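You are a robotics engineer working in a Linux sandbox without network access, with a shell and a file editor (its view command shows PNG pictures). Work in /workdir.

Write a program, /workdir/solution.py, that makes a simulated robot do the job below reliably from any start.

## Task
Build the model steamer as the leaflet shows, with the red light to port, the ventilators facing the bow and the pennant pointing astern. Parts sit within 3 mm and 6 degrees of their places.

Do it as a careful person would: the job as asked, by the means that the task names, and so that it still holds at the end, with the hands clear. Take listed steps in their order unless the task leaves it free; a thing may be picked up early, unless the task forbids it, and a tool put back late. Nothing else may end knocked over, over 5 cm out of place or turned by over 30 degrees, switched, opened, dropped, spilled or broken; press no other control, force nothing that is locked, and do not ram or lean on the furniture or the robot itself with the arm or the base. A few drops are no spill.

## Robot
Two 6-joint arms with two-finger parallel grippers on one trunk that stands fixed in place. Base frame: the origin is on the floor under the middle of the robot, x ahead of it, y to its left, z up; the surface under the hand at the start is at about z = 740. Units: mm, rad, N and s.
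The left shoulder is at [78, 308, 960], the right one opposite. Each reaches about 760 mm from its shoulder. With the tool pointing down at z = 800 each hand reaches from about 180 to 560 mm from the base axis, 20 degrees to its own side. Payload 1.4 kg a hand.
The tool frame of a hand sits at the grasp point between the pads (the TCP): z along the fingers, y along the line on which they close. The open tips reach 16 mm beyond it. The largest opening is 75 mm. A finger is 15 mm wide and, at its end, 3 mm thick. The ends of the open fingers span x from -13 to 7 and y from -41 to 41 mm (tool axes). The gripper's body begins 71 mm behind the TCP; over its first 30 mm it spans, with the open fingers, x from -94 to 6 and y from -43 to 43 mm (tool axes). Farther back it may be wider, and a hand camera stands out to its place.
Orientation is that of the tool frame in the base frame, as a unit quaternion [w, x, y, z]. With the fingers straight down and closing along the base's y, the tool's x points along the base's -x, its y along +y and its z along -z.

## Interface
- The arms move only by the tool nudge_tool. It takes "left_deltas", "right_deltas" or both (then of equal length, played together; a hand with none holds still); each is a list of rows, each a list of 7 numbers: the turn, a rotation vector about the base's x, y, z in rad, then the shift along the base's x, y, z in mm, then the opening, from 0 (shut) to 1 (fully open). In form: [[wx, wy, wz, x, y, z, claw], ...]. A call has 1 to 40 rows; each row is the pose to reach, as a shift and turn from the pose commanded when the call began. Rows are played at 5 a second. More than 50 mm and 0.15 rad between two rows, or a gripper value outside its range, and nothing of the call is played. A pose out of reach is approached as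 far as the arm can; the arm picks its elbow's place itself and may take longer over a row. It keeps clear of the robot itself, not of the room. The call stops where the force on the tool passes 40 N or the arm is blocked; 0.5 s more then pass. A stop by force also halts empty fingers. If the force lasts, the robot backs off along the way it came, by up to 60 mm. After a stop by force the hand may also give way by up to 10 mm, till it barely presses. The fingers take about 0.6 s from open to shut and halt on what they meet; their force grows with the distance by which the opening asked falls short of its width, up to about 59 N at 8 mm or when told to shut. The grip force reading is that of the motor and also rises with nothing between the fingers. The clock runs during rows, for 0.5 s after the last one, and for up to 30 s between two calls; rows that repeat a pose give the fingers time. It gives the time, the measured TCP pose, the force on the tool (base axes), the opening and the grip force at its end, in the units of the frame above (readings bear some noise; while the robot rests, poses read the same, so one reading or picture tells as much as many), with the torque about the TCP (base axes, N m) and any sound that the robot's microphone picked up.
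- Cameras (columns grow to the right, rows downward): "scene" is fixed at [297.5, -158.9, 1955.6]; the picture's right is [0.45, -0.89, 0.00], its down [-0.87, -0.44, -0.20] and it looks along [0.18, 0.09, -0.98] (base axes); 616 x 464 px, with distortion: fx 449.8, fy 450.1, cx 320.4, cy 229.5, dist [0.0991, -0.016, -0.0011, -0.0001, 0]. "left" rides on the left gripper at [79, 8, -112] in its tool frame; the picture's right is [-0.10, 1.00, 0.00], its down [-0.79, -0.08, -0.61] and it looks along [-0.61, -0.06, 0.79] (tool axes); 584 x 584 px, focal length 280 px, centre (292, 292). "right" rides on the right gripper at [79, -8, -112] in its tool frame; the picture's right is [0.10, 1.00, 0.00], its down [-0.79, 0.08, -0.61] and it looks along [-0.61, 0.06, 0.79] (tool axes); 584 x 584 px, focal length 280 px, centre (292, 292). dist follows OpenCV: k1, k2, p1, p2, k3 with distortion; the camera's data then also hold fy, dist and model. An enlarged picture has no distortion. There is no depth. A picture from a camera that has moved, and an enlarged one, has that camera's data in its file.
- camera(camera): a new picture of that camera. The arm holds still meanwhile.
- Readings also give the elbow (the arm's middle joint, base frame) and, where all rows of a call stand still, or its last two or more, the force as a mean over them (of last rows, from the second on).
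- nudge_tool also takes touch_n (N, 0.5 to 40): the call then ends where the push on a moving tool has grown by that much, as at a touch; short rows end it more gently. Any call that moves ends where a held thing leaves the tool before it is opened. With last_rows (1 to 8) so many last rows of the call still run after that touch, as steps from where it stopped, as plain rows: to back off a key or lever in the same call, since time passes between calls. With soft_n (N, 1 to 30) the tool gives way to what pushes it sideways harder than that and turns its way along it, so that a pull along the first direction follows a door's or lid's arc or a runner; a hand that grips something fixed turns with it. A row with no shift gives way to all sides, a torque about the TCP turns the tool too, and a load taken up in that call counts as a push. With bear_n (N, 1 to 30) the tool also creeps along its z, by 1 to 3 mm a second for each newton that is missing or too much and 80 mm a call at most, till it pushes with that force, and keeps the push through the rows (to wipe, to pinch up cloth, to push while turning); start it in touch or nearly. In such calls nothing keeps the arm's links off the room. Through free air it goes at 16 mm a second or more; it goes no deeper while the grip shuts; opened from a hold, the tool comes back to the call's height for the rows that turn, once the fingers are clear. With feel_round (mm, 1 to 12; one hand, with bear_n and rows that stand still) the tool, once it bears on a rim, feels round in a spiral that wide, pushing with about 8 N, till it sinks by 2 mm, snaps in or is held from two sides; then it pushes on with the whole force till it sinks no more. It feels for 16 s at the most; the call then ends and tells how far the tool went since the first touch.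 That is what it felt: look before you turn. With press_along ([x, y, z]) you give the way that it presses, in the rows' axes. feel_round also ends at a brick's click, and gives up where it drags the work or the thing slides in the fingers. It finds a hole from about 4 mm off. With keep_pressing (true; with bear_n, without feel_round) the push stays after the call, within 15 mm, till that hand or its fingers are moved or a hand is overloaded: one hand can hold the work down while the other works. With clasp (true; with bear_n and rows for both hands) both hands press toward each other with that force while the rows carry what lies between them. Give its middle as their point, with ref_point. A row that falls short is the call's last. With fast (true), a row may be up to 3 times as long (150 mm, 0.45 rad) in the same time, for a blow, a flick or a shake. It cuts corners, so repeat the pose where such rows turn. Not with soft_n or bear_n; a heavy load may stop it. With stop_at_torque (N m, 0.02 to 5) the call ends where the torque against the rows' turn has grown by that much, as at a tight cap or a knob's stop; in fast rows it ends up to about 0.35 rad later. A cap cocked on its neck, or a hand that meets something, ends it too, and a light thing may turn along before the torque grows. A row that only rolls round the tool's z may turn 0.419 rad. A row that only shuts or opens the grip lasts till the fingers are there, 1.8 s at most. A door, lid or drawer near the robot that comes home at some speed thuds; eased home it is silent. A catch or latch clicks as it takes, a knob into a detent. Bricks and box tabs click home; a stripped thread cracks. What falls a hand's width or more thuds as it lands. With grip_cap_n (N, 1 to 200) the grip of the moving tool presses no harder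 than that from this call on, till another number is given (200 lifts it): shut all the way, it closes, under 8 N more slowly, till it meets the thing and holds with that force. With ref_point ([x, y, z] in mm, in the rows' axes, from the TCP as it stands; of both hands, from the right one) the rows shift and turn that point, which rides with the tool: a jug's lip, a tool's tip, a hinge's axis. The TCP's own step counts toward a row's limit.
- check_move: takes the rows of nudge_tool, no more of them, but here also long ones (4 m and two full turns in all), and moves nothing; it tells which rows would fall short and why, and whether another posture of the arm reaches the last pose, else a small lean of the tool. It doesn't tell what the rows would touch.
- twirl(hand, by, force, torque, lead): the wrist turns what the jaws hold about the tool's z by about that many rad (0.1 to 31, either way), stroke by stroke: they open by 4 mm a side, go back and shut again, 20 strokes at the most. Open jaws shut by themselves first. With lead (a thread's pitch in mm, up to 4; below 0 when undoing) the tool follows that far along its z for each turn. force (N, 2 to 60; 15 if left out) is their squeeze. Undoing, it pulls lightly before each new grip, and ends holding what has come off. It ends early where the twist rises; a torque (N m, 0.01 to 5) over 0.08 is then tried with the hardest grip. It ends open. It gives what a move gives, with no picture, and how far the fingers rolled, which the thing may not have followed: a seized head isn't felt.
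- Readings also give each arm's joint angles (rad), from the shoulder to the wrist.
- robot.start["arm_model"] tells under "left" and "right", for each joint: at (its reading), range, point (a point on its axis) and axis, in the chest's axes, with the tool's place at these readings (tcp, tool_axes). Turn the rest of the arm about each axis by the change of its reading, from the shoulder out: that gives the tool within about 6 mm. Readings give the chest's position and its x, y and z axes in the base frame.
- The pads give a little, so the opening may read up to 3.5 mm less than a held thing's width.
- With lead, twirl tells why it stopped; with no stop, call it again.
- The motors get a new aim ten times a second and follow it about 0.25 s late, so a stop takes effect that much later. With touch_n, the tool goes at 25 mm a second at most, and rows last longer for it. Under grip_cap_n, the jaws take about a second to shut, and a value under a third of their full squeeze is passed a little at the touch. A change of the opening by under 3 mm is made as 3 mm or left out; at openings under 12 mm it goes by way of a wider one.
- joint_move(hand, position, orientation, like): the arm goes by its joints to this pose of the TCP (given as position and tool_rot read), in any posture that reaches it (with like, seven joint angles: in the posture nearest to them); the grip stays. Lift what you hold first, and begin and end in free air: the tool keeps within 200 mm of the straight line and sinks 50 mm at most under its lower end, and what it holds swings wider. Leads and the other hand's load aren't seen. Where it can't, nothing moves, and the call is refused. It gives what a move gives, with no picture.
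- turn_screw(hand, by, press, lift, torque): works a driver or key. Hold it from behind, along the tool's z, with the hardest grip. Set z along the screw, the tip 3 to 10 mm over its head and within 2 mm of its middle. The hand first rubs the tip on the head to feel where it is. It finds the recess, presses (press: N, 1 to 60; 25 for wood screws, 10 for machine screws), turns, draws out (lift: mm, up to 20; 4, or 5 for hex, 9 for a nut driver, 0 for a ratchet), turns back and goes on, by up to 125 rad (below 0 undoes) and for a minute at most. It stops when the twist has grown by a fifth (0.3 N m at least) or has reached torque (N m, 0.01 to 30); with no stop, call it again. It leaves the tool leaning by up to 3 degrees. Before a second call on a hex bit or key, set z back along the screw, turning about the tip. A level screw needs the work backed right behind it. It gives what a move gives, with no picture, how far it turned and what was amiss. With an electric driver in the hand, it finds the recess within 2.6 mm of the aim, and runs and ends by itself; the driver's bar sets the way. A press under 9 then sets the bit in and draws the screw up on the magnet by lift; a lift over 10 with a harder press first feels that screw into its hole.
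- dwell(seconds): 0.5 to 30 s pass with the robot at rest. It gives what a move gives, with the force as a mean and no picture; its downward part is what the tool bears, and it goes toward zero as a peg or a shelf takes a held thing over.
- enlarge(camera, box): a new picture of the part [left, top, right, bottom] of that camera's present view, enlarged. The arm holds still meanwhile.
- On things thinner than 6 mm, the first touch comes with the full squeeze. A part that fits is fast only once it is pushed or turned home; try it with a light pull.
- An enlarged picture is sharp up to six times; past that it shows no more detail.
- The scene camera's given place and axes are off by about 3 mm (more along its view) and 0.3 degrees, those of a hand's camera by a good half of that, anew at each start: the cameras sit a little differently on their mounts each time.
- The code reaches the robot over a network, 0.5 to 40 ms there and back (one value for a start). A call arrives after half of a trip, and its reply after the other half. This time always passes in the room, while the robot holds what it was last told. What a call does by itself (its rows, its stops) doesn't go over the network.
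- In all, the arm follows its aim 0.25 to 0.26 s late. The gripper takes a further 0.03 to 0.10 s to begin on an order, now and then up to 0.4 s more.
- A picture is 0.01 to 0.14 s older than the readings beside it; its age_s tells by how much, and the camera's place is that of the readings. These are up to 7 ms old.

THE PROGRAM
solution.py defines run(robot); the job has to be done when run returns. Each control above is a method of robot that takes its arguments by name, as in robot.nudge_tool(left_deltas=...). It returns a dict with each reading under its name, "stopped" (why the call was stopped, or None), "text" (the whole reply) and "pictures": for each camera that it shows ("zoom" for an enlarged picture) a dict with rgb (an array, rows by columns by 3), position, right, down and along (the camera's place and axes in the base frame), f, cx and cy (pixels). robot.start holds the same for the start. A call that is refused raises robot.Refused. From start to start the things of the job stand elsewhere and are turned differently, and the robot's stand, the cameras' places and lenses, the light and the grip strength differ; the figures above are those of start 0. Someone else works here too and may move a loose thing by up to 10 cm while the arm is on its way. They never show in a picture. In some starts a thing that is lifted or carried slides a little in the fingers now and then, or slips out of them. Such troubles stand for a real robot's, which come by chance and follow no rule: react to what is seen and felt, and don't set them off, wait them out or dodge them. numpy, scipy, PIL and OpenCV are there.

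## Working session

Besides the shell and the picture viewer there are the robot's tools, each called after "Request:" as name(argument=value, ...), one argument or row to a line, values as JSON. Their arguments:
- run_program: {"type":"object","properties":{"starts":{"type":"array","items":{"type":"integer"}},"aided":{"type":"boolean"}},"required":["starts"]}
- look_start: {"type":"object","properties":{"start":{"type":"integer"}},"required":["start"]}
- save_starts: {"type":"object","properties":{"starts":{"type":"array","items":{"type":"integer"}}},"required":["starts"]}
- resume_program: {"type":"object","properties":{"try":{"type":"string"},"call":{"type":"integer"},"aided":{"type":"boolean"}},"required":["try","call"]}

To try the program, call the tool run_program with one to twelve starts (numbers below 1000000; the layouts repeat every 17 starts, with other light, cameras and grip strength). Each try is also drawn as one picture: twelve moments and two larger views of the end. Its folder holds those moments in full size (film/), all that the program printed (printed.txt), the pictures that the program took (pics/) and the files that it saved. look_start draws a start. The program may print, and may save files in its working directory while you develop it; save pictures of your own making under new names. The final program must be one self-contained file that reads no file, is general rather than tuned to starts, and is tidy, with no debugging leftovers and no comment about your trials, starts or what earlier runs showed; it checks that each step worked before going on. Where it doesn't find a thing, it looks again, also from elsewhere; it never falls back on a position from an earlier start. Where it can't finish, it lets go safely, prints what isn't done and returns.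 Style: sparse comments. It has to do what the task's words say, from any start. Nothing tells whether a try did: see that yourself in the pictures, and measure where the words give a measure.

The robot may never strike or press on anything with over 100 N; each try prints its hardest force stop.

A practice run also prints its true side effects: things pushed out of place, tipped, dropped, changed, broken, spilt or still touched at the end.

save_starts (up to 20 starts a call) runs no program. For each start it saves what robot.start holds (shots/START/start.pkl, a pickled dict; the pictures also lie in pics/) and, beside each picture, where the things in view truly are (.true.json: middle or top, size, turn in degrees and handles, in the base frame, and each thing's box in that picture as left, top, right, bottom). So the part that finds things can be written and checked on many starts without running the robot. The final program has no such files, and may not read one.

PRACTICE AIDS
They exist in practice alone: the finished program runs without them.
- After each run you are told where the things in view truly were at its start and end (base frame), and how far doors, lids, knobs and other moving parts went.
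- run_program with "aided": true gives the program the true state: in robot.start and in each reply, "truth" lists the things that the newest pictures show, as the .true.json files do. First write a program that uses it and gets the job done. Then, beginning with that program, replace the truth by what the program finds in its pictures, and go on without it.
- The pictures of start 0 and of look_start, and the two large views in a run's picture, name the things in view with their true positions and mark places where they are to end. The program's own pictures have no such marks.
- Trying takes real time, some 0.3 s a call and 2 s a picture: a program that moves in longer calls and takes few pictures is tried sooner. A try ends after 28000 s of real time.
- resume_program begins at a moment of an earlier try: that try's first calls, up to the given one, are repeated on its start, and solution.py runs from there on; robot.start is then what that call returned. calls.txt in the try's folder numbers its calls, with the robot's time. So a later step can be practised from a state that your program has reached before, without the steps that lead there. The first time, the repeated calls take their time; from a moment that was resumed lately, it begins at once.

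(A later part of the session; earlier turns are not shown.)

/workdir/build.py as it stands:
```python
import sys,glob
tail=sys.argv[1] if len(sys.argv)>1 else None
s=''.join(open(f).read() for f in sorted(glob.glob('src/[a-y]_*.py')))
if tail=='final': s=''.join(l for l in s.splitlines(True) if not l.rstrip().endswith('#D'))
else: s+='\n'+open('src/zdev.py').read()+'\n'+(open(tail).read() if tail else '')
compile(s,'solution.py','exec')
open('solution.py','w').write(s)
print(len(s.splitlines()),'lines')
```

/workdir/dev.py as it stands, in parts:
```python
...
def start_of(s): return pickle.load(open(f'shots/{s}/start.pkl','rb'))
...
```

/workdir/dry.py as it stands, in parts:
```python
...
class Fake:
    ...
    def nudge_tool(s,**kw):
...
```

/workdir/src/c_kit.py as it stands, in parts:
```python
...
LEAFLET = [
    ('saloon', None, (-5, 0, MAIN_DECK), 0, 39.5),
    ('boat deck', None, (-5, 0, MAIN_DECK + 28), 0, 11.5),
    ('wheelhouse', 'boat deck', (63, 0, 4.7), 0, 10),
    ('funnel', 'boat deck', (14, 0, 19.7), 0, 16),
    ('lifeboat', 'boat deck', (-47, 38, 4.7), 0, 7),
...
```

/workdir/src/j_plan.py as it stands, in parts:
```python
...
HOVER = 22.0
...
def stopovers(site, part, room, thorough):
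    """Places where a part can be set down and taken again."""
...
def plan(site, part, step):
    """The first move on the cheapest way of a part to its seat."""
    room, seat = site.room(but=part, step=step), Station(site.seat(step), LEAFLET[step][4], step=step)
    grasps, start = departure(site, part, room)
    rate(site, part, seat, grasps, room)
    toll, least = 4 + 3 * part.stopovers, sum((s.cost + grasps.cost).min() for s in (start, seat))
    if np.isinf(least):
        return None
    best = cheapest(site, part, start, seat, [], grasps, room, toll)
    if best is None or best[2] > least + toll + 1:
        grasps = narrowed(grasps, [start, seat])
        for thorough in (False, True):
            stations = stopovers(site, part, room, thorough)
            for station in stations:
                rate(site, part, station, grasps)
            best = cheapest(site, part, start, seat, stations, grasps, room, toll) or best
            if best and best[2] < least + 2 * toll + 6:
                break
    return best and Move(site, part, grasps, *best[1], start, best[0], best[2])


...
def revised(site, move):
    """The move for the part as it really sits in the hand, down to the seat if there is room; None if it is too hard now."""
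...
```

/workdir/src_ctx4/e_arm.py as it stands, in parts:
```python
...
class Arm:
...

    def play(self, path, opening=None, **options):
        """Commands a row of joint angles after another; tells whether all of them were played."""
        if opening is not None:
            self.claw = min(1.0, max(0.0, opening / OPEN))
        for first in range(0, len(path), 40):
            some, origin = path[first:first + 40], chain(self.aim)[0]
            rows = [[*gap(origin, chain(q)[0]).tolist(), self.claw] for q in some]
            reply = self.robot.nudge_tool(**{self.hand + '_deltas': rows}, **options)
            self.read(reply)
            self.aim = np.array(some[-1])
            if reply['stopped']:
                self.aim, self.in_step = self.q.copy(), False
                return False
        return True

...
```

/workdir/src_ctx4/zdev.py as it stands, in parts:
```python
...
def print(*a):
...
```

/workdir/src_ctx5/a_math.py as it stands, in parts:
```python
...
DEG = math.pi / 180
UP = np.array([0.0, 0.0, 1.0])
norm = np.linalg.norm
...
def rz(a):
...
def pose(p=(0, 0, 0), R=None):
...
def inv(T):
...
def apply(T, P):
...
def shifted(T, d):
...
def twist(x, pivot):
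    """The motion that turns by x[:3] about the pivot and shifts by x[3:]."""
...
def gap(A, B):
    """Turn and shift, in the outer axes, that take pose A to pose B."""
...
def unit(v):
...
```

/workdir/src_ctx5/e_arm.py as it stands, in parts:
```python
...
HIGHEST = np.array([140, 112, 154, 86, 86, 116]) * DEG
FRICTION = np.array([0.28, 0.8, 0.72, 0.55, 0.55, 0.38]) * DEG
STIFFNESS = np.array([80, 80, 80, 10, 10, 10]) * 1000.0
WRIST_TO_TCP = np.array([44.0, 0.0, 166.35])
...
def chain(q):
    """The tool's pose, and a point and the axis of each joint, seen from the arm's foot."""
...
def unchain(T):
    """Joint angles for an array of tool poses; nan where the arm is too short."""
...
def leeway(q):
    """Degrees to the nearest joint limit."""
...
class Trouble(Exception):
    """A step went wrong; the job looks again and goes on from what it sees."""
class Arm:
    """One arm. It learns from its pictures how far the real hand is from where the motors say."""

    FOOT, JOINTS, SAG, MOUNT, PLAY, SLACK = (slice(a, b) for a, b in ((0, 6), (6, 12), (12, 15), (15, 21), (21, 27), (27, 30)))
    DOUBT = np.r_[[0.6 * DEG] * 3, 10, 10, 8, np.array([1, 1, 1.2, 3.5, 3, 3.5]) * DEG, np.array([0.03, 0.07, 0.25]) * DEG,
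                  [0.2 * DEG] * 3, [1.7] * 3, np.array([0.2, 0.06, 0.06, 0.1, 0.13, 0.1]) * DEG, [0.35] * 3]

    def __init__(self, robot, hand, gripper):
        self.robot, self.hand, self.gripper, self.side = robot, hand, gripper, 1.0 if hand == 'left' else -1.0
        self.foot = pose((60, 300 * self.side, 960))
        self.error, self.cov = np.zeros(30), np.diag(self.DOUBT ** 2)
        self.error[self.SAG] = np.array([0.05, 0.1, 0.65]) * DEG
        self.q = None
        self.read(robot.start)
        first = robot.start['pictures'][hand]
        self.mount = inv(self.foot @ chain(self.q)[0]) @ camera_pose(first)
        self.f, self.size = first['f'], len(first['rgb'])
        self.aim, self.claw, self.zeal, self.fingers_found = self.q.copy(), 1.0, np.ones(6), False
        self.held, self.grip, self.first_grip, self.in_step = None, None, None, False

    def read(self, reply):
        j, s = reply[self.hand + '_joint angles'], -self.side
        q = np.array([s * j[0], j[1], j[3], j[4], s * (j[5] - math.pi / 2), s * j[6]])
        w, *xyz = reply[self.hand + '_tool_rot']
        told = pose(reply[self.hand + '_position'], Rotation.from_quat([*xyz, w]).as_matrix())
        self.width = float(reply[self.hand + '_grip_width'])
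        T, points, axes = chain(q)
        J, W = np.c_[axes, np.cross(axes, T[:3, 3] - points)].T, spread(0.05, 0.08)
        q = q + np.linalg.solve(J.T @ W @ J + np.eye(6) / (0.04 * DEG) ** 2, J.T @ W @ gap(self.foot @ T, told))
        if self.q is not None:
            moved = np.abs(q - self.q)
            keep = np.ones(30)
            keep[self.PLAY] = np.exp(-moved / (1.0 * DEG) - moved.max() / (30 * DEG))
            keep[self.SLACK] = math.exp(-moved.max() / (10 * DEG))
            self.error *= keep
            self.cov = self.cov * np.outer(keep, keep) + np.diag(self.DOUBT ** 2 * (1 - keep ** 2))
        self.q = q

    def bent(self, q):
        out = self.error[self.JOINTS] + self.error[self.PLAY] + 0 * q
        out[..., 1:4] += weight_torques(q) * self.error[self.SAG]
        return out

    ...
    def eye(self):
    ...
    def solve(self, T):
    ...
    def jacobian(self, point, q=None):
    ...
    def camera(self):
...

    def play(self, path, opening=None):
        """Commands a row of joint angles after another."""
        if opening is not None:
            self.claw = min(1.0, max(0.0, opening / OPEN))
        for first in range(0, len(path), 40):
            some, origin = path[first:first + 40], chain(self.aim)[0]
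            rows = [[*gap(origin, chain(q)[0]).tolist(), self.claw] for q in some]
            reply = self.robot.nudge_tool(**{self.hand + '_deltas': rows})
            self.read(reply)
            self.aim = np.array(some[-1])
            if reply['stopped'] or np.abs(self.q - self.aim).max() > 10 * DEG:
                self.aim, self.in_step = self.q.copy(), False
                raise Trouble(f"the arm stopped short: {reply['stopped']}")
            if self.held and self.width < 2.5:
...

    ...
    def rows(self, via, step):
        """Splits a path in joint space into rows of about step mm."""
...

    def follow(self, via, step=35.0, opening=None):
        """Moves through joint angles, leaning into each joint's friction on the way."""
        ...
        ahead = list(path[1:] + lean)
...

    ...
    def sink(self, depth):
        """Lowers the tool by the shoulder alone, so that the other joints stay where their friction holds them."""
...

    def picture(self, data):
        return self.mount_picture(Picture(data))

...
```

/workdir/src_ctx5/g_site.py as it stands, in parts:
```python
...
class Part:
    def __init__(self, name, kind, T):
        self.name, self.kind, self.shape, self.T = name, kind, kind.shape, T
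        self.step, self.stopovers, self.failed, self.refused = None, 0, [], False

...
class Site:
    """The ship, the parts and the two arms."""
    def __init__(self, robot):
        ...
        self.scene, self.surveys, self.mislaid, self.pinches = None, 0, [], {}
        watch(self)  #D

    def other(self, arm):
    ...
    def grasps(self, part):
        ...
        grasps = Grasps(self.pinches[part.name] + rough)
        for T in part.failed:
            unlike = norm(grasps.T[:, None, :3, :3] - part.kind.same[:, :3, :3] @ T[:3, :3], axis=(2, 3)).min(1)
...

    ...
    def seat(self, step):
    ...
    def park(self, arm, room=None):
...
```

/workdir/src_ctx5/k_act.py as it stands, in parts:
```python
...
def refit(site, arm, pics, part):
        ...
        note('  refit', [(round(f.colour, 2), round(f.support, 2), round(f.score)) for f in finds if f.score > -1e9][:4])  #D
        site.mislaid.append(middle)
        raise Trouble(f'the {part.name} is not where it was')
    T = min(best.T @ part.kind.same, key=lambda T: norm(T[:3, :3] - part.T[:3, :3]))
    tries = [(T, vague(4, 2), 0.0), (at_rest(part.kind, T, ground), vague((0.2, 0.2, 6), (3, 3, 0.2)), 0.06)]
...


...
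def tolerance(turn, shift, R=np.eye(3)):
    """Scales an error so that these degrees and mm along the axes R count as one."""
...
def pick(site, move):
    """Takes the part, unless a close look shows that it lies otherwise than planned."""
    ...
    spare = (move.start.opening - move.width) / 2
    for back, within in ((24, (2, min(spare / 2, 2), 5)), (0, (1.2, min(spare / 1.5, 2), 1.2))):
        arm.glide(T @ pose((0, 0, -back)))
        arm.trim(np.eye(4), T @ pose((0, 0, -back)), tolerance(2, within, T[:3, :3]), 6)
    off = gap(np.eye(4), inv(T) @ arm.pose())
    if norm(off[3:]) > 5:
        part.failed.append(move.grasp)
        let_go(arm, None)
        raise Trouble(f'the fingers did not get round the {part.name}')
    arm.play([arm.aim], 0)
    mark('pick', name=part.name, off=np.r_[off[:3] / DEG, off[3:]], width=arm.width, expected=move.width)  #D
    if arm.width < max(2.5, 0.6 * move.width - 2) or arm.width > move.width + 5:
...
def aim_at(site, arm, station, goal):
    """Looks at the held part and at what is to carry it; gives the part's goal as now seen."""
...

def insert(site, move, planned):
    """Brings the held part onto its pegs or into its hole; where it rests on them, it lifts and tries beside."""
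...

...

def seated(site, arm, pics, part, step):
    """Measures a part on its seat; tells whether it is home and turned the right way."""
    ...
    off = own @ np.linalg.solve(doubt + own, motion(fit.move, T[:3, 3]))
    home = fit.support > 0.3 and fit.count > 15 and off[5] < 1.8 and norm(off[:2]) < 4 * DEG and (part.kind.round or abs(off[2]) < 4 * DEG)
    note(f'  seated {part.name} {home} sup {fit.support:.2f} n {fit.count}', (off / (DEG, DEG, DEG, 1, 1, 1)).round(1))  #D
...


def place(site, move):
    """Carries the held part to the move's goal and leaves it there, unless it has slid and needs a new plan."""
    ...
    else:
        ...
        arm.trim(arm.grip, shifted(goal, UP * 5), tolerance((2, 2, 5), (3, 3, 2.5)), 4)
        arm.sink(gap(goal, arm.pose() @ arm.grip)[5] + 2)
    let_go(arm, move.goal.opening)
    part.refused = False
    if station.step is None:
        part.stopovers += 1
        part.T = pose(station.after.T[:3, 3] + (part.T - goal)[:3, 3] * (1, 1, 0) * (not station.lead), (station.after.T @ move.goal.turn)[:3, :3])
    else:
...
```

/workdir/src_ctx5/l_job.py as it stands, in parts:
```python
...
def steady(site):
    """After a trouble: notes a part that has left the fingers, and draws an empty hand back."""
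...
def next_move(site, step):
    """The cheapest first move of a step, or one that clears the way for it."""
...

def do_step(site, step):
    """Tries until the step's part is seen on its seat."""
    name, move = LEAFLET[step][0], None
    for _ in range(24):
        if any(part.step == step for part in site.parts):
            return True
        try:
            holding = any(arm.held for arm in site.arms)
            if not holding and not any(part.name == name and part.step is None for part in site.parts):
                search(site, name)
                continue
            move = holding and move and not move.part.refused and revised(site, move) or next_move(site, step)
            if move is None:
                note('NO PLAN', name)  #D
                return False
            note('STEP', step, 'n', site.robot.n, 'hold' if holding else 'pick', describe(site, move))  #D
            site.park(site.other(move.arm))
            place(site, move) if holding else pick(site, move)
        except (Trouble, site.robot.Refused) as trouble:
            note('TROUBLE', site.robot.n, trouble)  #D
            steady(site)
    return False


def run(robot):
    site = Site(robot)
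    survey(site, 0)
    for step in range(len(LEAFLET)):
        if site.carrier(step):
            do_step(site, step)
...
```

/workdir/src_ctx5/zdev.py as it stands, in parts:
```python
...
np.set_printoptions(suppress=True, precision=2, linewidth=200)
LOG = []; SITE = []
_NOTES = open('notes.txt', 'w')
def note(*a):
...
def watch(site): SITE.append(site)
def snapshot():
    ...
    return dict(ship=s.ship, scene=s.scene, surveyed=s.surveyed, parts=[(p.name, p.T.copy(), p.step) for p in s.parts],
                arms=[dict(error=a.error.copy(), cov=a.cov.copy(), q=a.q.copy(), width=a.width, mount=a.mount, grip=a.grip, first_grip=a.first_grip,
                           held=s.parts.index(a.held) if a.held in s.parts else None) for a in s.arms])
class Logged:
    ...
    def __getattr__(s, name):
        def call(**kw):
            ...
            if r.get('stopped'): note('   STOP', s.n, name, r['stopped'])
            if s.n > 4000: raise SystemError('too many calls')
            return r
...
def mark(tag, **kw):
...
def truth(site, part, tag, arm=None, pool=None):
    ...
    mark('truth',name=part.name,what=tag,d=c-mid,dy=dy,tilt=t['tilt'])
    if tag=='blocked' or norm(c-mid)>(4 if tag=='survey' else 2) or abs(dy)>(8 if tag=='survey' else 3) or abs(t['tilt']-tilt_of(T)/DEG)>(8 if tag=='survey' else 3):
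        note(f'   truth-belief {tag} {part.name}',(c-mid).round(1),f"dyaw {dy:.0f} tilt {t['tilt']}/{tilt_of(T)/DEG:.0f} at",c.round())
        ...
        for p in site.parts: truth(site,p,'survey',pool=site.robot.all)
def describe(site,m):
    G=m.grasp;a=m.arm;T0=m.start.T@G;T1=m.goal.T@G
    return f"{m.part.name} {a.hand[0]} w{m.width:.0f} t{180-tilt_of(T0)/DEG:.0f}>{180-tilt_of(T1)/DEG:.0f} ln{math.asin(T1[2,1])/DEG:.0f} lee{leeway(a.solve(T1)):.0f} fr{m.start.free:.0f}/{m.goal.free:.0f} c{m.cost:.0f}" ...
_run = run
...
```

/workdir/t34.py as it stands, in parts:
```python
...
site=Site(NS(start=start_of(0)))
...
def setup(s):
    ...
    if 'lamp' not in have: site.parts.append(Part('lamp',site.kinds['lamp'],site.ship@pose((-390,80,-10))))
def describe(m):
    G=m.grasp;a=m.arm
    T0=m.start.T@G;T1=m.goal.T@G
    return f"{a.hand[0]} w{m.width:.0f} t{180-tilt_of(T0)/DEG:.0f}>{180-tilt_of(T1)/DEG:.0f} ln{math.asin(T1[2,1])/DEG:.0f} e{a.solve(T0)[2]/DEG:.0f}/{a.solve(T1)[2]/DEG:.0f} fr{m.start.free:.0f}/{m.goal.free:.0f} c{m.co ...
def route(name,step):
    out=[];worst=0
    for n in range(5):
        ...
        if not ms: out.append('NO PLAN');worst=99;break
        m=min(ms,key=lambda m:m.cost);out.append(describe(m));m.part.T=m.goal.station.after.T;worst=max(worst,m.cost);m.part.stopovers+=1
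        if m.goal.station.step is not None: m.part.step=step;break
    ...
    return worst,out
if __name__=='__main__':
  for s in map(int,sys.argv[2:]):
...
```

```bash
cd /workdir; export OMP_NUM_THREADS=1; cat > t54.py <<'E'
from dev import *
import itertools
for d in sys.argv[1:]:
  log=[e for e in pickle.load(open(d+'/log.pkl','rb')) if e['call']!='mark']
  st=start_of(int(d.split('start')[1])%17);arms={h:Arm(NS(start=st),h,None) for h in('left','right')}
  seq={h:[] for h in arms}
  for e in log:
    if e['call'] not in('nudge_tool','joint_move'): continue
    h=e['kw'].get('hand') or('left' if 'left_deltas' in e['kw'] else 'right');A=arms[h];A.read(e['r']);mid=A.pose()[:3,3]
    ts=[t for t in e['r']['truth'] if math.dist(t['centre'],mid)<35 and t['centre'][2]>790] if e['r'][h+'_grasp_force']>20 else []
    t=min(ts,key=lambda t:math.dist(t['centre'],mid),default=None)
    seq[h].append((A.q.copy(),t and np.array(t['centre']),t and A.jacobian(np.array(t['centre']))[3:],t and t['name'],len(e['kw'].get(h+'_deltas',[]))))
  for h,S in seq.items():
    Q=np.array([s[0] for s in S]);dq=np.diff(Q,axis=0)
    I=[i for i in range(len(dq)) if S[i][3] and S[i][3]==S[i+1][3] and np.abs(dq[i]).max()<3*DEG and S[i+1][4]<7]
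    if len(I)<20: continue
    J=np.array([S[i][2] for i in I]);y=np.array([S[i+1][1]-S[i][1] for i in I])
    def lost(j,b,k):
        e=0;out=[]
        for x in dq[:,j]:
            n=min(b,max(-b,e-k*x));out.append(n-e);e=n
        return np.array(out)[I]
    def loss(extra):
        r=y-np.einsum('nij,nj->ni',J,dq[I]+extra);return np.log1p((r[:,:2]**2).sum(1)/1.0).mean()
    extra=np.zeros((len(I),6));print(d[-7:],h,len(I),'none',loss(extra).round(3))
    for j in (0,4,5,3,2,1,0):
        res=[]
        for b,k in itertools.product((0,.05,.1,.15,.2,.25,.3,.4),(.5,.7,.85,1)):
            x=extra.copy();x[:,j]=lost(j,b*DEG,k);res.append((loss(x),b,k))
        l,b,k=min(res);extra[:,j]=lost(j,b*DEG,k);print('   j',j+1,'b',b,'k',k,round(l,3),end='')
    r=y-np.einsum('nij,nj->ni',J,dq[I]+extra);print('\n   mad',1.48*np.median(np.abs(r),0))
E
python3 t54.py runs/014_start0 runs/012_start16 runs/012_start3
```

```text
_start0 left 1125 none 0.639
   j 1 b 0.1 k 0.85 0.518   j 5 b 0 k 0.5 0.518   j 6 b 0 k 0.5 0.518   j 4 b 0 k 0.5 0.518   j 3 b 0.05 k 0.5 0.511   j 2 b 0 k 0.5 0.511   j 1 b 0.1 k 0.85 0.511
   mad [0.59 0.51 0.73]
_start0 right 729 none 0.589
   j 1 b 0.15 k 0.85 0.46   j 5 b 0 k 0.5 0.46   j 6 b 0 k 0.5 0.46   j 4 b 0 k 0.5 0.46   j 3 b 0.05 k 0.5 0.458   j 2 b 0 k 0.5 0.458   j 1 b 0.15 k 0.85 0.458
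   mad [0.61 0.48 0.61]
start16 left 22 none 0.359
   j 1 b 0.15 k 0.85 0.207   j 5 b 0 k 0.5 0.207   j 6 b 0 k 0.5 0.207   j 4 b 0 k 0.5 0.207   j 3 b 0 k 0.5 0.207   j 2 b 0.05 k 0.7 0.204   j 1 b 0.15 k 0.85 0.204
   mad [0.37 0.31 0.51]
start16 right 85 none 0.344
   j 1 b 0.1 k 1 0.264   j 5 b 0 k 0.5 0.264   j 6 b 0.05 k 1 0.264   j 4 b 0 k 0.5 0.264   j 3 b 0 k 0.5 0.264   j 2 b 0.05 k 1 0.263   j 1 b 0.1 k 1 0.263
   mad [0.4  0.44 0.51]
_start3 right 34 none 0.559
   j 1 b 0.1 k 1 0.402   j 5 b 0 k 0.5 0.402   j 6 b 0 k 0.5 0.402   j 4 b 0 k 0.5 0.402   j 3 b 0 k 0.5 0.402   j 2 b 0 k 0.5 0.402   j 1 b 0.1 k 1 0.402
   mad [0.57 0.5  0.76]
```

```bash
cd /workdir; export OMP_NUM_THREADS=1 OPENBLAS_NUM_THREADS=1
python3 - <<'E'
s=open('src/e_arm.py').read()
s=s.replace("FRICTION = np.array([0.28, 0.8, 0.72, 0.55, 0.55, 0.38]) * DEG\n","FRICTION = np.array([0.22, 0.85, 0.45, 0.42, 0.44, 0.33]) * DEG\nSCATTER = np.array([0.13, 0.2, 0.25, 0.17, 0.13, 0.1]) * DEG\nBACKLASH = 0.125 * DEG\n")
s=s.replace("np.array([0.2, 0.06, 0.06, 0.1, 0.13, 0.1]) * DEG","np.array([0.13, 0.06, 0.06, 0.1, 0.13, 0.1]) * DEG")
s=s.replace("        self.q = None\n        self.read(robot.start)","        self.q, self.lost = None, 0.0\n        self.read(robot.start)")
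s=s.replace("self.aim, self.claw, self.zeal, self.fingers_found = self.q.copy(), 1.0, np.ones(6), False","self.aim, self.claw, self.squeeze, self.fingers_found = self.q.copy(), 1.0, 200, False")
s=s.replace("            moved = np.abs(q - self.q)\n","            moved = np.abs(q - self.q)\n            self.lost = np.clip(self.lost - 0.9 * (q[0] - self.q[0]), -BACKLASH, BACKLASH)\n")
s=s.replace("        out[..., 1:4] += weight_torques","        out[..., 0] += self.lost\n        out[..., 1:4] += weight_torques")
s=s.replace("    def play(self, path, opening=None):","    def play(self, path, opening=None, **options):").replace("self.robot.nudge_tool(**{self.hand + '_deltas': rows})","self.robot.nudge_tool(**{self.hand + '_deltas': rows}, **options)")
a=s.index("    def follow(");b=s.index("    def picture(")
s=s[:a]+'''    def leaning(self, via, step):
        """Rows through joint angles that lean into each joint's friction on the way."""
        path = np.array([self.q, *self.rows([self.q, *via], step)])
        lean = FRICTION * np.clip(np.diff(path, axis=0) / (0.04 * DEG), -1, 1)
        return [self.q + lean[0], *(path[1:] + lean)]

    def follow(self, via, step=35.0, opening=None):
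        ahead = self.leaning(via, step)
        self.play(self.rows([self.aim, *ahead, ahead[-1], via[-1]], 47.0), opening)

    def glide(self, T, step=8.0):
        """Moves the tool along a straight line, as far as it reaches."""
        start = self.pose()
        move = gap(start, T)
        n = int(norm(move[3:]) / 10) + 1
        via = self.solve(np.array([twist(move * (i + 1) / n, start[:3, 3]) @ start for i in range(n)]))
        via = list(itertools.takewhile(lambda q: leeway(q) > min(-4, leeway(self.q) - 1), via))
        if via:
            self.follow(via, step)

    def lowered(self, depth):
        """The joint angles that lower the tool by the shoulder alone; friction holds the other joints where they are."""
        return self.q - np.eye(6)[1] * depth / self.jacobian(self.pose()[:3, 3])[5, 1]

    def press(self, q, point, force, stir):
        """Moves to joint angles, presses down there at a point while stirring sideways (both in N), and eases off."""
        ahead = self.leaning([q], 2.5)
        give = self.jacobian(point, q)[3:].T / STIFFNESS[:, None]
        loads = [-UP * force * k for k in (0, 0.4, 0.8)] + [rz(k * math.pi / 3) @ (stir, 0, -force) for k in range(7 if stir else 1)]
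        self.play(self.rows([self.aim, *ahead, *[ahead[-1] + give @ load for load in loads], ahead[-1] + give @ loads[2], q], 47.0))

    def trim(self, offset, T, weight, tries):
        """Brings the frame at offset from the tool to the pose T, by as few joints as will do, until the weighted error is below one."""
        for _ in range(tries):
            now = self.pose() @ offset
            miss, J = weight @ gap(now, T), weight @ self.jacobian(now[:3, 3])
            if norm(miss) < 1:
                return
            options = []
            for count in range(1, 7):
                for joints in map(list, itertools.combinations(range(6), count)):
                    A, dq = J[:, joints], np.zeros(6)
                    dq[joints] = np.linalg.solve(A.T @ A + np.eye(count) / (2 * DEG) ** 2, A.T @ miss)
                    scatter = norm(A, axis=0) * np.hypot(SCATTER[joints], 0.15 * dq[joints])
                    blocked = leeway(self.q + dq) < min(0, leeway(self.q))
                    options.append((norm(miss - J @ dq) ** 2 + norm(scatter) ** 2 + 1e3 * blocked, dq))
            dq = min(options, key=lambda option: option[0])[1]
            dq *= min(1, 3 * DEG / np.abs(dq).max())
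            dq[0] += (self.lost + math.copysign(BACKLASH, dq[0])) * bool(dq[0])
            self.follow([self.q + dq], 8.0)

'''+s[b:]
open('src/e_arm.py','w').write(s)

s=open('src/k_act.py').read()
a=s.index("def insert(");b=s.index("def seated(")
s=s[:a]+'''class Search:
    """Where the seat may really lie, about the place where it was seen."""

    def __init__(self, ray):
        self.spots = np.mgrid[-6:6.1:0.5, -6:6.1:0.5].reshape(2, -1).T
        along = self.spots @ ray
        self.chance = (1 + (along / 2.4) ** 2 + ((self.spots ** 2).sum(1) - along ** 2) / 1.7 ** 2) ** -2.5
        self.catch = np.exp(-(norm(self.spots[:, None] - self.spots, axis=2) / 1.7) ** 2)

    def best(self):
        return np.r_[self.spots[(self.catch @ self.chance).argmax()], 0]

    def missed(self, spot):
        self.chance *= 1 - 0.8 * np.exp(-(norm(self.spots - spot, axis=1) / 1.4) ** 4)


def insert(site, move, planned):
    """Brings the held part onto its pegs or into its hole; where it rests on them, it lifts and tries beside."""
    arm, kind, station = move.arm, move.part.kind, move.goal.station
    lead, grip, goal, search = station.lead, arm.grip, planned, None
    spin = 20 if kind.round else 50 / kind.pegs_apart if kind.pegs_apart else 2

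    def foot():
        return apply(arm.pose(), arm.grip[:3, 3])

    def height():
        return foot()[2] - goal[2, 3]
    for attempt in range(10):
        if attempt % 3 == 0:
            arm.glide(shifted(goal, UP * (lead + 9)) @ inv(arm.grip))
            goal = aim_at(site, arm, station, planned)
            if norm(gap(grip, arm.grip)[:3]) > 6 * DEG or norm((arm.grip - grip)[:3, 3]) > 6:
                arm.glide(shifted(arm.pose(), UP * HOVER))
                return False
        search = search or Search(unit((goal - arm.camera())[:2, 3]))
        if height() < lead + 3:
            arm.follow([arm.lowered(height() - lead - 8)], 4.0)
        slope = arm.jacobian(foot())[3:, 1]
        slope /= slope[2]
        within = tolerance((2.5, 2.5, spin), (0.75, 0.75, 4))
        within[3:5, 5] = -slope[:2] / 0.75
        n, aside, force, stir = site.robot.n, search.best(), RNG.choice((1.5, 2.5)), RNG.choice((0, 0.8, 1.6))  #D
        arm.trim(arm.grip, shifted(goal, UP * (lead - 1) + slope * 9 + aside), within, 6)
        landing = (foot() - goal[:3, 3] - slope * (height() - lead + 1))[:2]
        e0, n = gap(goal, arm.pose() @ arm.grip), site.robot.n - n  #D
        truth(site, move.part, 'hover', arm)  #D
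        arm.press(arm.lowered(height() - lead + 7), foot(), force, stir)
        e1 = gap(goal, arm.pose() @ arm.grip)  #D
        mark('peck', name=move.part.name, step=station.step, attempt=attempt, lead=lead, aside=aside, landing=landing, e0=e0, e1=e1, force=force, stir=stir, trims=n, q=arm.q, goal=goal)  #D
        note(f'  peck {attempt} n{n} F{force} s{stir} lead {lead} land', landing.round(1), 'rot', (e0[:3] / DEG).round(1), f'h {e0[5]:.0f} ->', e1[3:].round(1))  #D
        if height() < lead - 2.5 and norm((foot() - goal[:3, 3])[:2]) < 5:
            for _ in range(2):
                q = arm.solve(shifted(arm.pose(), UP * max(station.drop - 1 - height(), -20)))
                if height() > station.drop + 3 and leeway(q) > -4:
                    arm.press(q, foot(), 1.5, 0.8)
            e3 = gap(goal, arm.pose() @ arm.grip)  #D
            goal = aim_at(site, arm, station, planned)
            note(f'  in drop {station.drop} h {e3[5]:.1f} seen', (gap(goal, arm.pose() @ arm.grip) / (DEG, DEG, DEG, 1, 1, 1)).round(1))  #D
            if height() < lead - 2.5 and norm((foot() - goal[:3, 3])[:2]) < 3:
                return True
            arm.glide(shifted(arm.pose(), UP * (lead + 9 - height())))
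        search.missed(landing)
    arm.glide(shifted(goal, UP * (lead + HOVER)) @ inv(arm.grip))
    site.failed[move.part.name].append(inv(arm.grip))
    move.part.refused = True
    raise Trouble(f'the {move.part.name} does not go home')


'''+s[b:]
s=s.replace("        arm.sink(gap(goal, arm.pose() @ arm.grip)[5] + 2)\n","        arm.follow([arm.lowered(gap(goal, arm.pose() @ arm.grip)[5] + 2.5)], 2.5)\n")
s=s.replace("part.failed.append(move.grasp)","site.failed[part.name].append(move.grasp)")
s=s.replace("        part.stopovers += 1\n","        site.stopovers[part.name] += 1\n")
s=s.replace("tolerance(2, within, T[:3, :3]), 6)","tolerance(2.5, within, T[:3, :3]), 4)")
s=s.replace("(24, (2, min(spare / 2, 2), 5)), (0, (1.2, min(spare / 1.5, 2), 1.2))","(24, (3, min(spare / 2, 2.5), 6)), (0, (1.8, min(spare / 1.5, 2.5), 1.8))")
s=s.replace("    arm.play([arm.aim], 0)\n","    leaning = abs(move.grasp[2, 1]) > 0.08 and abs(T[2, 1]) > 0.08\n    cap = RNG.choice((8, 16, 30)) if leaning else 200  #D\n    arm.play([arm.aim], 0, grip_cap_n=int(cap))\n")
s=s.replace("width=arm.width, expected=move.width)","width=arm.width, expected=move.width, cap=cap, lean=T[2, 1])")
s=s.replace("norm(off[:2]) < 4 * DEG and","norm(off[:2]) < 6 * DEG and")
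s=s.replace("""        site.mislaid.append(middle)
""","""        site.mislaid.append(middle)
        site.failed[part.name].append(inv(part.T) @ arm.pose())
""")
open('src/k_act.py','w').write(s)

s=open('src/g_site.py').read()
s=s.replace("self.step, self.stopovers, self.failed, self.refused = None, 0, [], False","self.step, self.refused = None, False")
s=s.replace("        watch(self)  #D","        self.failed, self.stopovers = {name: [] for name in self.kinds}, dict.fromkeys(self.kinds, 0)\n        watch(self)  #D")
s=s.replace("for T in part.failed:","for T in self.failed[part.name]:")
open('src/g_site.py','w').write(s)
s=open('src/j_plan.py').read()
s=s.replace("4 + 3 * part.stopovers","4 + 3 * site.stopovers[part.name]")
open('src/j_plan.py','w').write(s)
s=open('t34.py').read()
s=s.replace("m.part.stopovers+=1","site.stopovers[name]+=1").replace("    out=[];worst=0","    out=[];worst=0;site.stopovers[name]=0")
open('t34.py','w').write(s)
s=open('src/zdev.py').read()
s=s.replace("LOG = []; SITE = []","LOG = []; SITE = []; RNG = np.random.default_rng(); CAP = 1100")
s=s.replace("if s.n > 4000","if s.n > CAP").replace("q=a.q.copy(),","q=a.q.copy(), lost=a.lost,")
s=s.replace("if tag=='blocked' or norm(c-mid)>(4 if tag=='survey' else 2)","if norm(c-mid)>(4 if tag=='survey' else 2.5)")
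s=s.replace("lee{leeway(a.solve(T1)):.0f}","e{a.solve(T0)[2]/DEG:.0f}/{a.solve(T1)[2]/DEG:.0f}")
open('src/zdev.py','w').write(s)
E
python3 build.py; python3 lint.py; cat dry.py; cat src/i_search.py
```

```text
2256 lines
import pickle,json,sys,runpy,numpy as np,copy
from scipy.spatial.transform import Rotation as Rot
ns=runpy.run_path('solution.py')
class Fake:
    def __init__(s,st):
        s.start=pickle.load(open(f'shots/{st}/start.pkl','rb'))
        s.start['truth']=json.load(open(f'shots/{st}/pics/000_scene.true.json'))['things']
        s.T={h:ns['read_T'](s.start,h) for h in('left','right')}
        s.M={h:np.linalg.inv(s.T[h])@ns['camT'](s.start['pictures'][h]) for h in s.T}
    def rd(s):
        r=dict(s.start);r['pictures']={}
        for h,T in s.T.items():
            j=ns['ik'](h,T);sd=ns['SIDE'][h]
            if j is not None: r[h+'_joint angles']=[sd*j[0],j[1],0,j[2],j[3],sd*j[4]+np.pi/2,sd*j[5]]
            r[h+'_position']=list(T[:3,3]);q=Rot.from_matrix(T[:3,:3]).as_quat();r[h+'_tool_rot']=[q[3],*q[:3]]
        return r
    def nudge_tool(s,**kw):
        for h in s.T:
            if h+'_deltas' in kw:
                a=np.array([[0]*7]+kw[h+'_deltas']);assert len(a)<=41
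                assert np.linalg.norm(np.diff(a[:,3:6],axis=0),axis=1).max()<=(150 if kw.get('fast') else 50)
                assert np.linalg.norm(np.diff(a[:,:3],axis=0),axis=1).max()<=(.45 if kw.get('fast') else .15)
                T=s.T[h];T[:3,3]+=a[-1,3:6];T[:3,:3]=Rot.from_rotvec(a[-1,:3]).as_matrix()@T[:3,:3]
        return s.rd()
    def joint_move(s,hand,position,orientation):
        w,x,y,z=orientation;s.T[hand][:3,3]=position;s.T[hand][:3,:3]=Rot.from_quat([x,y,z,w]).as_matrix();return s.rd()
    def camera(s,camera):
        r=s.rd();p=dict(s.start['pictures'][camera])
        if camera!='scene':
            C=s.T[camera]@s.M[camera];p.update(position=C[:3,3],right=C[:3,0],down=C[:3,1],along=C[:3,2])
        r['pictures']={camera:p};return r
    def enlarge(s,camera,box):
        r=s.camera(camera);r['pictures']={'zoom':r['pictures'][camera]};return r
    def __getattr__(s,n): return lambda **kw:s.rd()
ns['run'](Fake(int(sys.argv[1])))
print('dry ok')


# ---------------------------------------------------------------- searching for the parts


class View:
    """A picture, what hid the table in it, and the odds of each colour against the bare table or mat."""

    HIDDEN, ELSEWHERE, ON_TABLE, ON_MAT = range(4)

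    def __init__(self, site, pic):
        self.pic = pic
        self.scale = pic.f / norm(view_centre(site, pic) - pic.T[:3, 3])
        self.open = np.ones(pic.size[::-1], np.uint8)
        self.paint(apply(site.ship, box(*TABLE, -10, -10)), self.ON_TABLE)
        self.paint(apply(site.ship, box(*MAT, 0, 0)), self.ON_MAT)
        self.cover([(site.belly, site.ship), (site.easel, site.ship), (site.ship_parts, site.ship)], self.ELSEWHERE)
        self.cover([body[:2] for body in pic.fingers()])
        logs = np.log(pic.rgb + 6)
        feature = np.dstack([logs[..., 0] - logs[..., 1], logs[..., 2] - logs[..., 1], logs.mean(2)])
        casts = np.vstack([np.zeros((300, 3)), *[feature[::6, ::6][self.open[::6, ::6] == where] - COLOURS[colour][0]
                                                 for where, colour in ((self.ON_TABLE, 'wood'), (self.ON_MAT, 'mat'))]])
        feature -= np.clip(np.median(casts[norm(casts[:, :2], axis=1) < 0.17], 0), -0.15, 0.15).astype(np.float32)
        like = np.array([-0.5 * (((feature - np.float32(mean)) / np.float32(vary)) ** 2).sum(2) - math.log(np.prod(vary))
                         for mean, vary in COLOURS.values()])
        like[-2] -= np.where(self.open == self.ON_TABLE, 1, 20)
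        self.odds = (np.clip(like - np.maximum(like[-4:].max(0), 0.5), -3, 3) * 40).astype(np.int8)

    def paint(self, points, value):
        depth = (points - self.pic.T[:3, 3]) @ self.pic.T[:3, 2] - 20
        cut = [(points[i] * depth[j] - points[j] * depth[i]) / (depth[j] - depth[i])
               for i in np.flatnonzero(depth <= 0) for j in np.flatnonzero(depth > 0)]
        points = np.array([*points[depth > 0], *cut])
        if len(points) > 2:
            corners = cv2.convexHull(np.round(self.pic.project(points)[0]).astype(np.int32))
            cv2.fillConvexPoly(self.open, corners, value)
            cv2.polylines(self.open, [corners], True, value, 3)

    def cover(self, bodies, value=HIDDEN):
        for shape, T in bodies:
            for points in shape.solids:
                self.paint(apply(T, points), value)

    def match(self, shape, Ts, chosen):
        """For each pose: the pixels that speak for it less those against, the open pixels, and all its pixels."""
        pic = self.pic
        R = Ts[:, :3, :3].transpose(0, 2, 1)
        P = shape.skin[chosen] @ R + Ts[:, None, :3, 3]
        uv, depth = pic.project(P)
        facing = ((pic.T[:3, 3] - P) * (shape.skin_normal[chosen] @ R)).sum(2)
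        area = np.maximum(facing, 0) * pic.f ** 2 / np.maximum(depth, 30) ** 3
        u, v = np.clip(uv + 0.5, 0, pic.size - 1).astype(int).transpose(2, 0, 1)
        seen = area * pic.inside(uv, 0) * (self.open[v, u] != self.HIDDEN)
        return (seen * self.odds[shape.skin_colour[chosen], v, u]).sum(1) / 120, seen.sum(1), area.sum(1)

    def seeds(self, kind):
        """Pixels around which the kind's colours gather, and how strongly."""
        shape = kind.shape
        shares = np.bincount(shape.skin_colour, 1.2 + shape.skin_normal[:, 2])
        shares = shares / shares.sum()
        blur = self.scale * np.sort(shape.high - shape.low)[1:].mean() / 3.5
        shrink = max(1, int(blur / 2.5))
        found = 0
        for colour in np.flatnonzero(shares > 0.04):
            dense = cv2.blur(np.maximum(self.odds[colour], 0) * (self.open >= self.ON_TABLE) / np.float32(120), (shrink, shrink))
            near, far = (cv2.GaussianBlur(dense[::shrink, ::shrink], (0, 0), k * blur / shrink) for k in (1, 3))
            found = found + np.sqrt(shares[colour] * np.clip(near - 0.7 * far, 0, shares[colour]))
        peaks = np.argwhere((found >= cv2.dilate(found, np.ones((9, 9)))) & (found > 0.22))
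        return [(found[v, u], np.array([u, v]) * shrink) for v, u in peaks]


def best_views(views, shape, T, count):
    """The views that show most of a body, each from another place."""
    seen = [view.match(shape, T[None], slice(0, 200))[1:] for view in views]
    chosen = []
    for i in np.argsort([-part[0] ** 2 / max(whole[0], 1e-6) for part, whole in seen]):
        fresh = all(view.pic.f != views[i].pic.f or norm(view.pic.T - views[i].pic.T) > 5 for view in chosen)
        if fresh and len(chosen) < count and seen[i][0][0] > 0.4 * seen[i][1][0] > 0:
            chosen.append(views[i])
    return chosen


def laid(kind, Rs, places, ground):
    """Poses with these turns, the middle over these places, lowered onto the ground."""
    Ts = np.tile(np.eye(4), (len(Rs), 1, 1))
    Ts[:, :3, :3] = Rs
    Ts[:, :2, 3] = places - (Rs @ kind.shape.centre)[:, :2]
    P = kind.rim @ Rs.transpose(0, 2, 1) + Ts[:, None, :3, 3]
    Ts[:, 2, 3] = (ground.heights.ravel()[ground.cells(P)] - P[..., 2]).max(1)
    return Ts


def guesses(site, views, kind, place, ray, ground):
    """For each way of lying, the poses near a line of sight in which the kind's colours match the views best."""
    shape, yaws = kind.shape, [rz(a * DEG) for a in range(0, 360, 15)]
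    groups = [[R @ rest[:3, :3] for R in yaws[:1 if kind.round and abs(rest[2, 2]) > 0.99 else None]] for rest in kind.rests]
    x, y, _ = apply(inv(site.ship), place)
    for distance, outward in ((x - MAT[0], 180), (MAT[1] - x, 0), (y - MAT[2], -90), (MAT[3] - y, 90)):
        if abs(distance) < shape.radius:
            turn = site.ship[:3, :3] @ rz(outward * DEG)
            steepest = min(30 * DEG, 16 / shape.radius)
            groups += [[turn @ ry(k * steepest) @ turn.T @ R for R in groups[0]] for k in (0.5, 1)]
    views = best_views(views, shape, pose(place - shape.centre), 2)
    step, found = 0.22 * shape.radius, []
    grid = np.array(list(itertools.product((-2, -1, 0, 1, 2), repeat=2))) * step
    moves = np.array(list(itertools.product((-1, 0, 1), repeat=3)))
    for Rs in groups if views else []:
        height = apply(laid(kind, np.array(Rs[:1]), place[:2], ground)[0], shape.centre)[2]
        middle = place + ray * (height - place[2]) / ray[2]
        Rs, places = np.repeat(Rs, len(grid), 0), np.tile(middle[:2] + grid, (len(Rs), 1))
        for size, keep, samples in ((0.5, 6, 80), (0.3, 4, 250), (0.2, 3, 400), (0.1, 3, 400), (0, 2, 400)):
            Ts = laid(kind, Rs, places, ground)
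            scores = sum(view.match(shape, Ts, slice(0, samples))[0] for view in views)
            best = []
            for i in np.argsort(-scores)[:150]:
                if len(best) < keep and not (best and kind.apart(Ts[i], Ts[best]).min() < 0.4 * shape.radius):
                    best.append(i)
            spins = np.array([rz(m * size * 15 * DEG) for m in moves[:, 2]])
            Rs, places = (spins @ Rs[best, None]).reshape(-1, 3, 3), (places[best, None] + moves[:, :2] * size * step).reshape(-1, 2)
        found += [(scores[i] + 1e9 * (not found), Ts[i]) for i in best]
    return [T for score, T in sorted(found, key=lambda guess: -guess[0])[:7] if score > 0]


class Find:
    """A pose of a part, refined on the views, and how well they bear it out."""

    def __init__(self, site, views, name, T):
        shape = site.kinds[name].shape
        self.name, self.score, self.sure, self.T = name, -np.inf, False, T
        views, blockers = best_views(views, shape, T, 3), site.blockers(None)
        if not views:
            return
        middle = apply(T, shape.centre)
        self.T = align([view.pic for view in views], [(shape, T)], middle, spread((4, 4, 10), (4, 4, 1.5)), blockers,
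                       np.clip(shape.radius / 5, 3.5, 9), most=150, finest=3 / views[0].scale).move @ T
        sums = []
        for view in views:
            fit = align([view.pic], [(shape, self.T)], middle, spread(0.3, 0.7), blockers, 0, most=150, finest=max(0.5, 2.5 / view.scale))
            eye, T = view.pic.T[:3, 3], fit.move @ self.T
            own = np.flatnonzero(unhidden(eye, apply(T, shape.skin[:400]), [(shape, T, 0.0)]))
            shown = own[unhidden(eye, apply(T, shape.skin[own]), blockers)]
            areas = np.r_[view.match(shape, T[None], shown)[:2]], view.match(shape, T[None], own)[2]
            sums.append([*np.r_[areas] * shape.patch * max(1, len(shape.skin) / 400), fit.count * fit.support, fit.count])
        good, seen, whole, hits, count = np.array(sums).T
        self.colour, self.support = good.sum() / max(seen.sum(), 1), hits.sum() / max(count.sum(), 1)
        self.score = (good.sum() + 0.3 * seen.sum()) * self.support * (1 + 0.25 * self.T[2, 2])
        self.sure = self.colour > 0.1 and self.support > 0.45 and (seen / np.maximum(whole, 1)).max() > 0.55


def candidates(site, views, name, ground):
    kind = site.kinds[name]
    starts, tried = [], []
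    if name in RACK_HOLES:
        starts += [site.ship @ pose(RACK_HOLES[name], rz(a * DEG)) for a in range(0, 360, 360 if kind.round else 45)]
    seeds = [(strength * view.scale ** 0.15, view, uv) for view in views for strength, uv in view.seeds(kind)]
    for _, view, uv in sorted(seeds, key=lambda seed: -seed[0]):
        ray = view.pic.rays(uv)
        place = ground.hit(view.pic.T[:3, 3], ray, min(kind.shape.centre[2], 20))
        if len(tried) < 4 and all(norm(place - other) > 0.7 * kind.shape.radius + 5 for other in tried):
            tried.append(place)
            starts += guesses(site, views, kind, place, ray, ground)
    return [find for find in (Find(site, views, name, T) for T in starts) if find.sure]


def discover(site, views, names):
    """Finds parts of these names in the views, the most evident first; adds them to the site."""
    names = list(names)
    ground = site.room(surveyed=True)
    for view in views:
        view.cover([(p.shape, p.T) for p in site.lying()])
    for wanted in (BIG, set(names), set(names)):
        finds = [find for name in set(names) & set(wanted) for find in candidates(site, views, name, ground)]
        while finds:
            best = max(finds, key=lambda find: find.score)
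            part = Part(best.name, site.kinds[best.name], best.T)
            part.find = best
            site.parts.append(part)
            names.remove(best.name)
            for view in views:
                view.cover([(part.shape, part.T)])
            finds = [find for find in finds if find is not best and find.name in names]
            near = [norm(find.T[:3, 3] - part.T[:3, 3]) < 2 * part.shape.radius + 60 for find in finds]
            finds = [Find(site, views, find.name, find.T) if again else find for find, again in zip(finds, near)]
            finds = [find for find in finds if find.sure]
    return names
```

```bash
cd /workdir; export OMP_NUM_THREADS=1 OPENBLAS_NUM_THREADS=1; python3 - <<'E'
s=open('src/l_job.py').read()
a=s.index("def do_step(");b=s.index("def run(")
s=s[:a]+'''def do_step(site, step):
    """Tries until the step's part is seen on its seat."""
    name, move = LEAFLET[step][0], None
    site.stopovers[name] = 0
    for _ in range(12):
        if any(part.step == step for part in site.parts):
            return True
        try:
            holder = next((arm for arm in site.arms if arm.held), None)
            if not holder and not any(part.name == name and part.step is None for part in site.parts):
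                search(site, name)
                continue
            move = holder and move and not move.part.refused and revised(site, move)
            if holder and not move:
                site.failed[holder.held.name].append(inv(holder.first_grip))
            move = move or next_move(site, step)
            if move is None:
                note('NO PLAN', name)  #D
                return False
            note('STEP', step, 'n', site.robot.n, 'hold' if holder else 'pick', describe(site, move))  #D
            site.park(site.other(move.arm))
            place(site, move) if holder else pick(site, move)
        except (Trouble, site.robot.Refused) as trouble:
            note('TROUBLE', site.robot.n, trouble)  #D
            steady(site)
    return False


'''+s[b:]
open('src/l_job.py','w').write(s)
E
python3 build.py; python3 lint.py; cat fake.py | head -50
```

```text
2260 lines
"""kinematic stand-in for the robot, no rendering"""
import pickle,json,sys,runpy,numpy as np
from types import SimpleNamespace as NS
from scipy.spatial.transform import Rotation as Rot
N=NS(**runpy.run_path('solution.py'))
class Fake:
    def __init__(s,st):
        s.start=pickle.load(open(f'shots/{st}/start.pkl','rb'))
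        s.start['truth']=json.load(open(f'shots/{st}/pics/000_scene.true.json'))['things']
        s.a={h:N.Arm(s,h,None) for h in('left','right')};s.t=0
    def rd(s):
        r=dict(s.start);r['pictures']={};r['t']=s.t
        for h,a in s.a.items():
            j=a.q;sd=-a.side;T=a.foot@N.chain(j)[0]
            r[h+'_joint angles']=[sd*j[0],j[1],0,j[2],j[3],sd*j[4]+np.pi/2,sd*j[5]]
            r[h+'_position']=list(T[:3,3]);q=Rot.from_matrix(T[:3,:3]).as_quat();r[h+'_tool_rot']=[q[3],*q[:3]];r[h+'_grip_width']=a.width
        return r
    def nudge_tool(s,**kw):
        for h,A in s.a.items():
            if h+'_deltas' in kw:
                a=np.array([[0]*7]+kw[h+'_deltas']);assert len(a)<=41
                assert np.linalg.norm(np.diff(a[:,3:6],axis=0),axis=1).max()<=(150 if kw.get('fast') else 50)
                assert np.linalg.norm(np.diff(a[:,:3],axis=0),axis=1).max()<=(.45 if kw.get('fast') else .15)
                T=N.chain(A.q)[0];T[:3,3]+=a[-1,3:6];T[:3,:3]=Rot.from_rotvec(a[-1,:3]).as_matrix()@T[:3,:3];A.q=N.unchain(T);A.width=a[-1,6]*75
                s.t+=.3+.2*len(a)
        return s.rd()
    def joint_move(s,hand,position,orientation,like):
        w,x,y,z=orientation;A=s.a[hand];A.q=N.unchain(N.inv(A.foot)@N.pose(position,Rot.from_quat([x,y,z,w]).as_matrix()));return s.rd()
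    def check_move(s,**kw): return dict(stopped=None,text='')
    def camera(s,camera): return dict(stopped=None,pictures={camera:s.start['pictures'][camera]})
    def enlarge(s,camera,box):
        w,h=(616,464) if camera=='scene' else (584,584)
        assert 0<=box[0]<box[2]<=w and 0<=box[1]<box[3]<=h,box
        return dict(stopped=None,pictures={'zoom':s.start['pictures'][camera]})
for st in sys.argv[1:]: N.run(Fake(int(st)))
```

```bash
cd /workdir; export OMP_NUM_THREADS=1 OPENBLAS_NUM_THREADS=1; cat > dry2.py <<'E'
"kinematic dry run of the job with the vision stubbed out"
import sys
exec(open('t34.py').read().split("if __name__")[0].replace("from dev import *",open('dev.py').read()).replace("def describe(m)","def describe(site,m)"))
RNG=np.random.default_rng(0)
class Fake:
    class Refused(Exception): pass
    def __init__(s):
        s.start=start_of(0);s.a={h:Arm(s,h,None) for h in('left','right')};s.t=0;s.n=0;s.w=10
    def rd(s):
        r=dict(s.start);r['t']=s.t;s.n+=1;r['stopped']=None
        for h,a in s.a.items():
            j=a.q;sd=-a.side;T=a.foot@chain(j)[0]
            r[h+'_joint angles']=[sd*j[0],j[1],0,j[2],j[3],sd*j[4]+np.pi/2,sd*j[5]]
            r[h+'_position']=list(T[:3,3]);q=Rotation.from_matrix(T[:3,:3]).as_quat();r[h+'_tool_rot']=[q[3],*q[:3]];r[h+'_grip_width']=a.width
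        return r
    def nudge_tool(s,**kw):
        for h,A in s.a.items():
            if h+'_deltas' in kw:
                a=np.array([[0]*7]+kw[h+'_deltas']);assert len(a)<=41 and np.isfinite(a).all()
                assert np.linalg.norm(np.diff(a[:,3:6],axis=0),axis=1).max()<=50
                assert np.linalg.norm(np.diff(a[:,:3],axis=0),axis=1).max()<=.15
                T=chain(A.q)[0];T[:3,3]+=a[-1,3:6];T[:3,:3]=Rotation.from_rotvec(a[-1,:3]).as_matrix()@T[:3,:3];A.q=unchain(T)+RNG.normal(0,.1*DEG,6);A.width=a[-1,6]*75 or s.w
                s.t+=.3+.2*len(a)
        return s.rd()
    def joint_move(s,hand,position,orientation,like):
        w,x,y,z=orientation;A=s.a[hand];A.q=unchain(inv(A.foot)@pose(position,Rotation.from_quat([x,y,z,w]).as_matrix()));return s.rd()
    def dwell(s,**kw): return s.rd()
    def camera(s,camera): return dict(stopped=None,pictures={camera:s.start['pictures'][camera]})
    def enlarge(s,camera,box): return dict(stopped=None,pictures={'zoom':s.start['pictures'][camera]})
robot=Fake();site=Site(robot);setup(int(sys.argv[1]))
def orient(*a): return True
def refit(*a): pass
def find_held(*a): return True
def aim_at(site,arm,station,goal): return goal
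def seated(site,arm,pics,part,step): part.step=step;return True
_pick=pick
def pick(site,move): robot.w=move.width;return _pick(site,move)
for step in range(int(sys.argv[2])): do_step(site,step)
print(robot.n,robot.t)
E
python3 dry2.py 0 5 | cut -c1-150
```

```text
STEP 0 n 0 pick r w59 t43>43 ln-12 e64/64 fr15/20 c8
STEP 0 n 8 hold r w60 t44>44 ln-12 e64/64 fr17/17 c2
  peck 0 n1 F2.5 s0.8 lead 39.5 land [-0.  -0.2] rot [-0.3  0.5 -0. ] h 47 -> [-0.4  0.9 32.2]
  in drop 0.0 h 0.7 seen [-0.8  2.7  0.1 -0.8  7.1  0.7]
  peck 1 n6 F2.5 s0.8 lead 39.5 land [-0.   3.2] rot [-7.9  1.8 -0.2] h 52 -> [-1.7  5.5 33.3]
numpy/linalg/_linalg.py:2431: RuntimeWarning: invalid value encountered in det
  r = _umath_linalg.det(a, signature=signature)
Traceback (most recent call last):
  File "/workdir/dry2.py", line 38, in <module>
    for step in range(int(sys.argv[2])): do_step(site,step)
                                         ~~~~~~~^^^^^^^^^^^
  File "src/l_job.py", line 149, in do_step
    place(site, move) if holder else pick(site, move)
    ~~~~~^^^^^^^^^^^^
  File "src/k_act.py", line 259, in place
    if not insert(site, move, planned):
           ~~~~~~^^^^^^^^^^^^^^^^^^^^^
  File "src/k_act.py", line 205, in insert
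    arm.trim(arm.grip, shifted(goal, UP * (lead - 1) + slope * 9 + aside), within, 6)
    ~~~~~~~~^^^^^^^^^^^^^^^^^^^^^^^^^^^^^^^^^^^^^^^^^^^^^^^^^^^^^^^^^^^^^^^^^^^^^^^^^
  File "src/e_arm.py", line 255, in trim
    self.follow([self.q + dq], 8.0)
    ~~~~~~~~~~~^^^^^^^^^^^^^^^^^^^^
  File "src/e_arm.py", line 214, in follow
    self.play(self.rows([self.aim, *ahead, ahead[-1], via[-1]], 47.0), opening)
    ~~~~~~~~~^^^^^^^^^^^^^^^^^^^^^^^^^^^^^^^^^^^^^^^^^^^^^^^^^^^^^^^^^^^^^^^^^^
  File "src/e_arm.py", line 178, in play
    reply = self.robot.nudge_tool(**{self.hand + '_deltas': rows}, **options)
  File "/workdir/dry2.py", line 24, in nudge_tool
    return s.rd()
           ~~~~^^
  File "/workdir/dry2.py", line 14, in rd
    r[h+'_position']=list(T[:3,3]);q=Rotation.from_matrix(T[:3,:3]).as_quat();r[h+'_tool_rot']=[q[3],*q[:3]];r[h+'_grip_width']=a.width
                                     ~~~~~~~~~~~~~~~~~~~~^^^^^^^^^^
  File "scipy/spatial/transform/_rotation.pyx", line 1159, in scipy.spatial.transform._rotation.Rotation.from_matrix
numpy.linalg.LinAlgError: SVD did not converge
```

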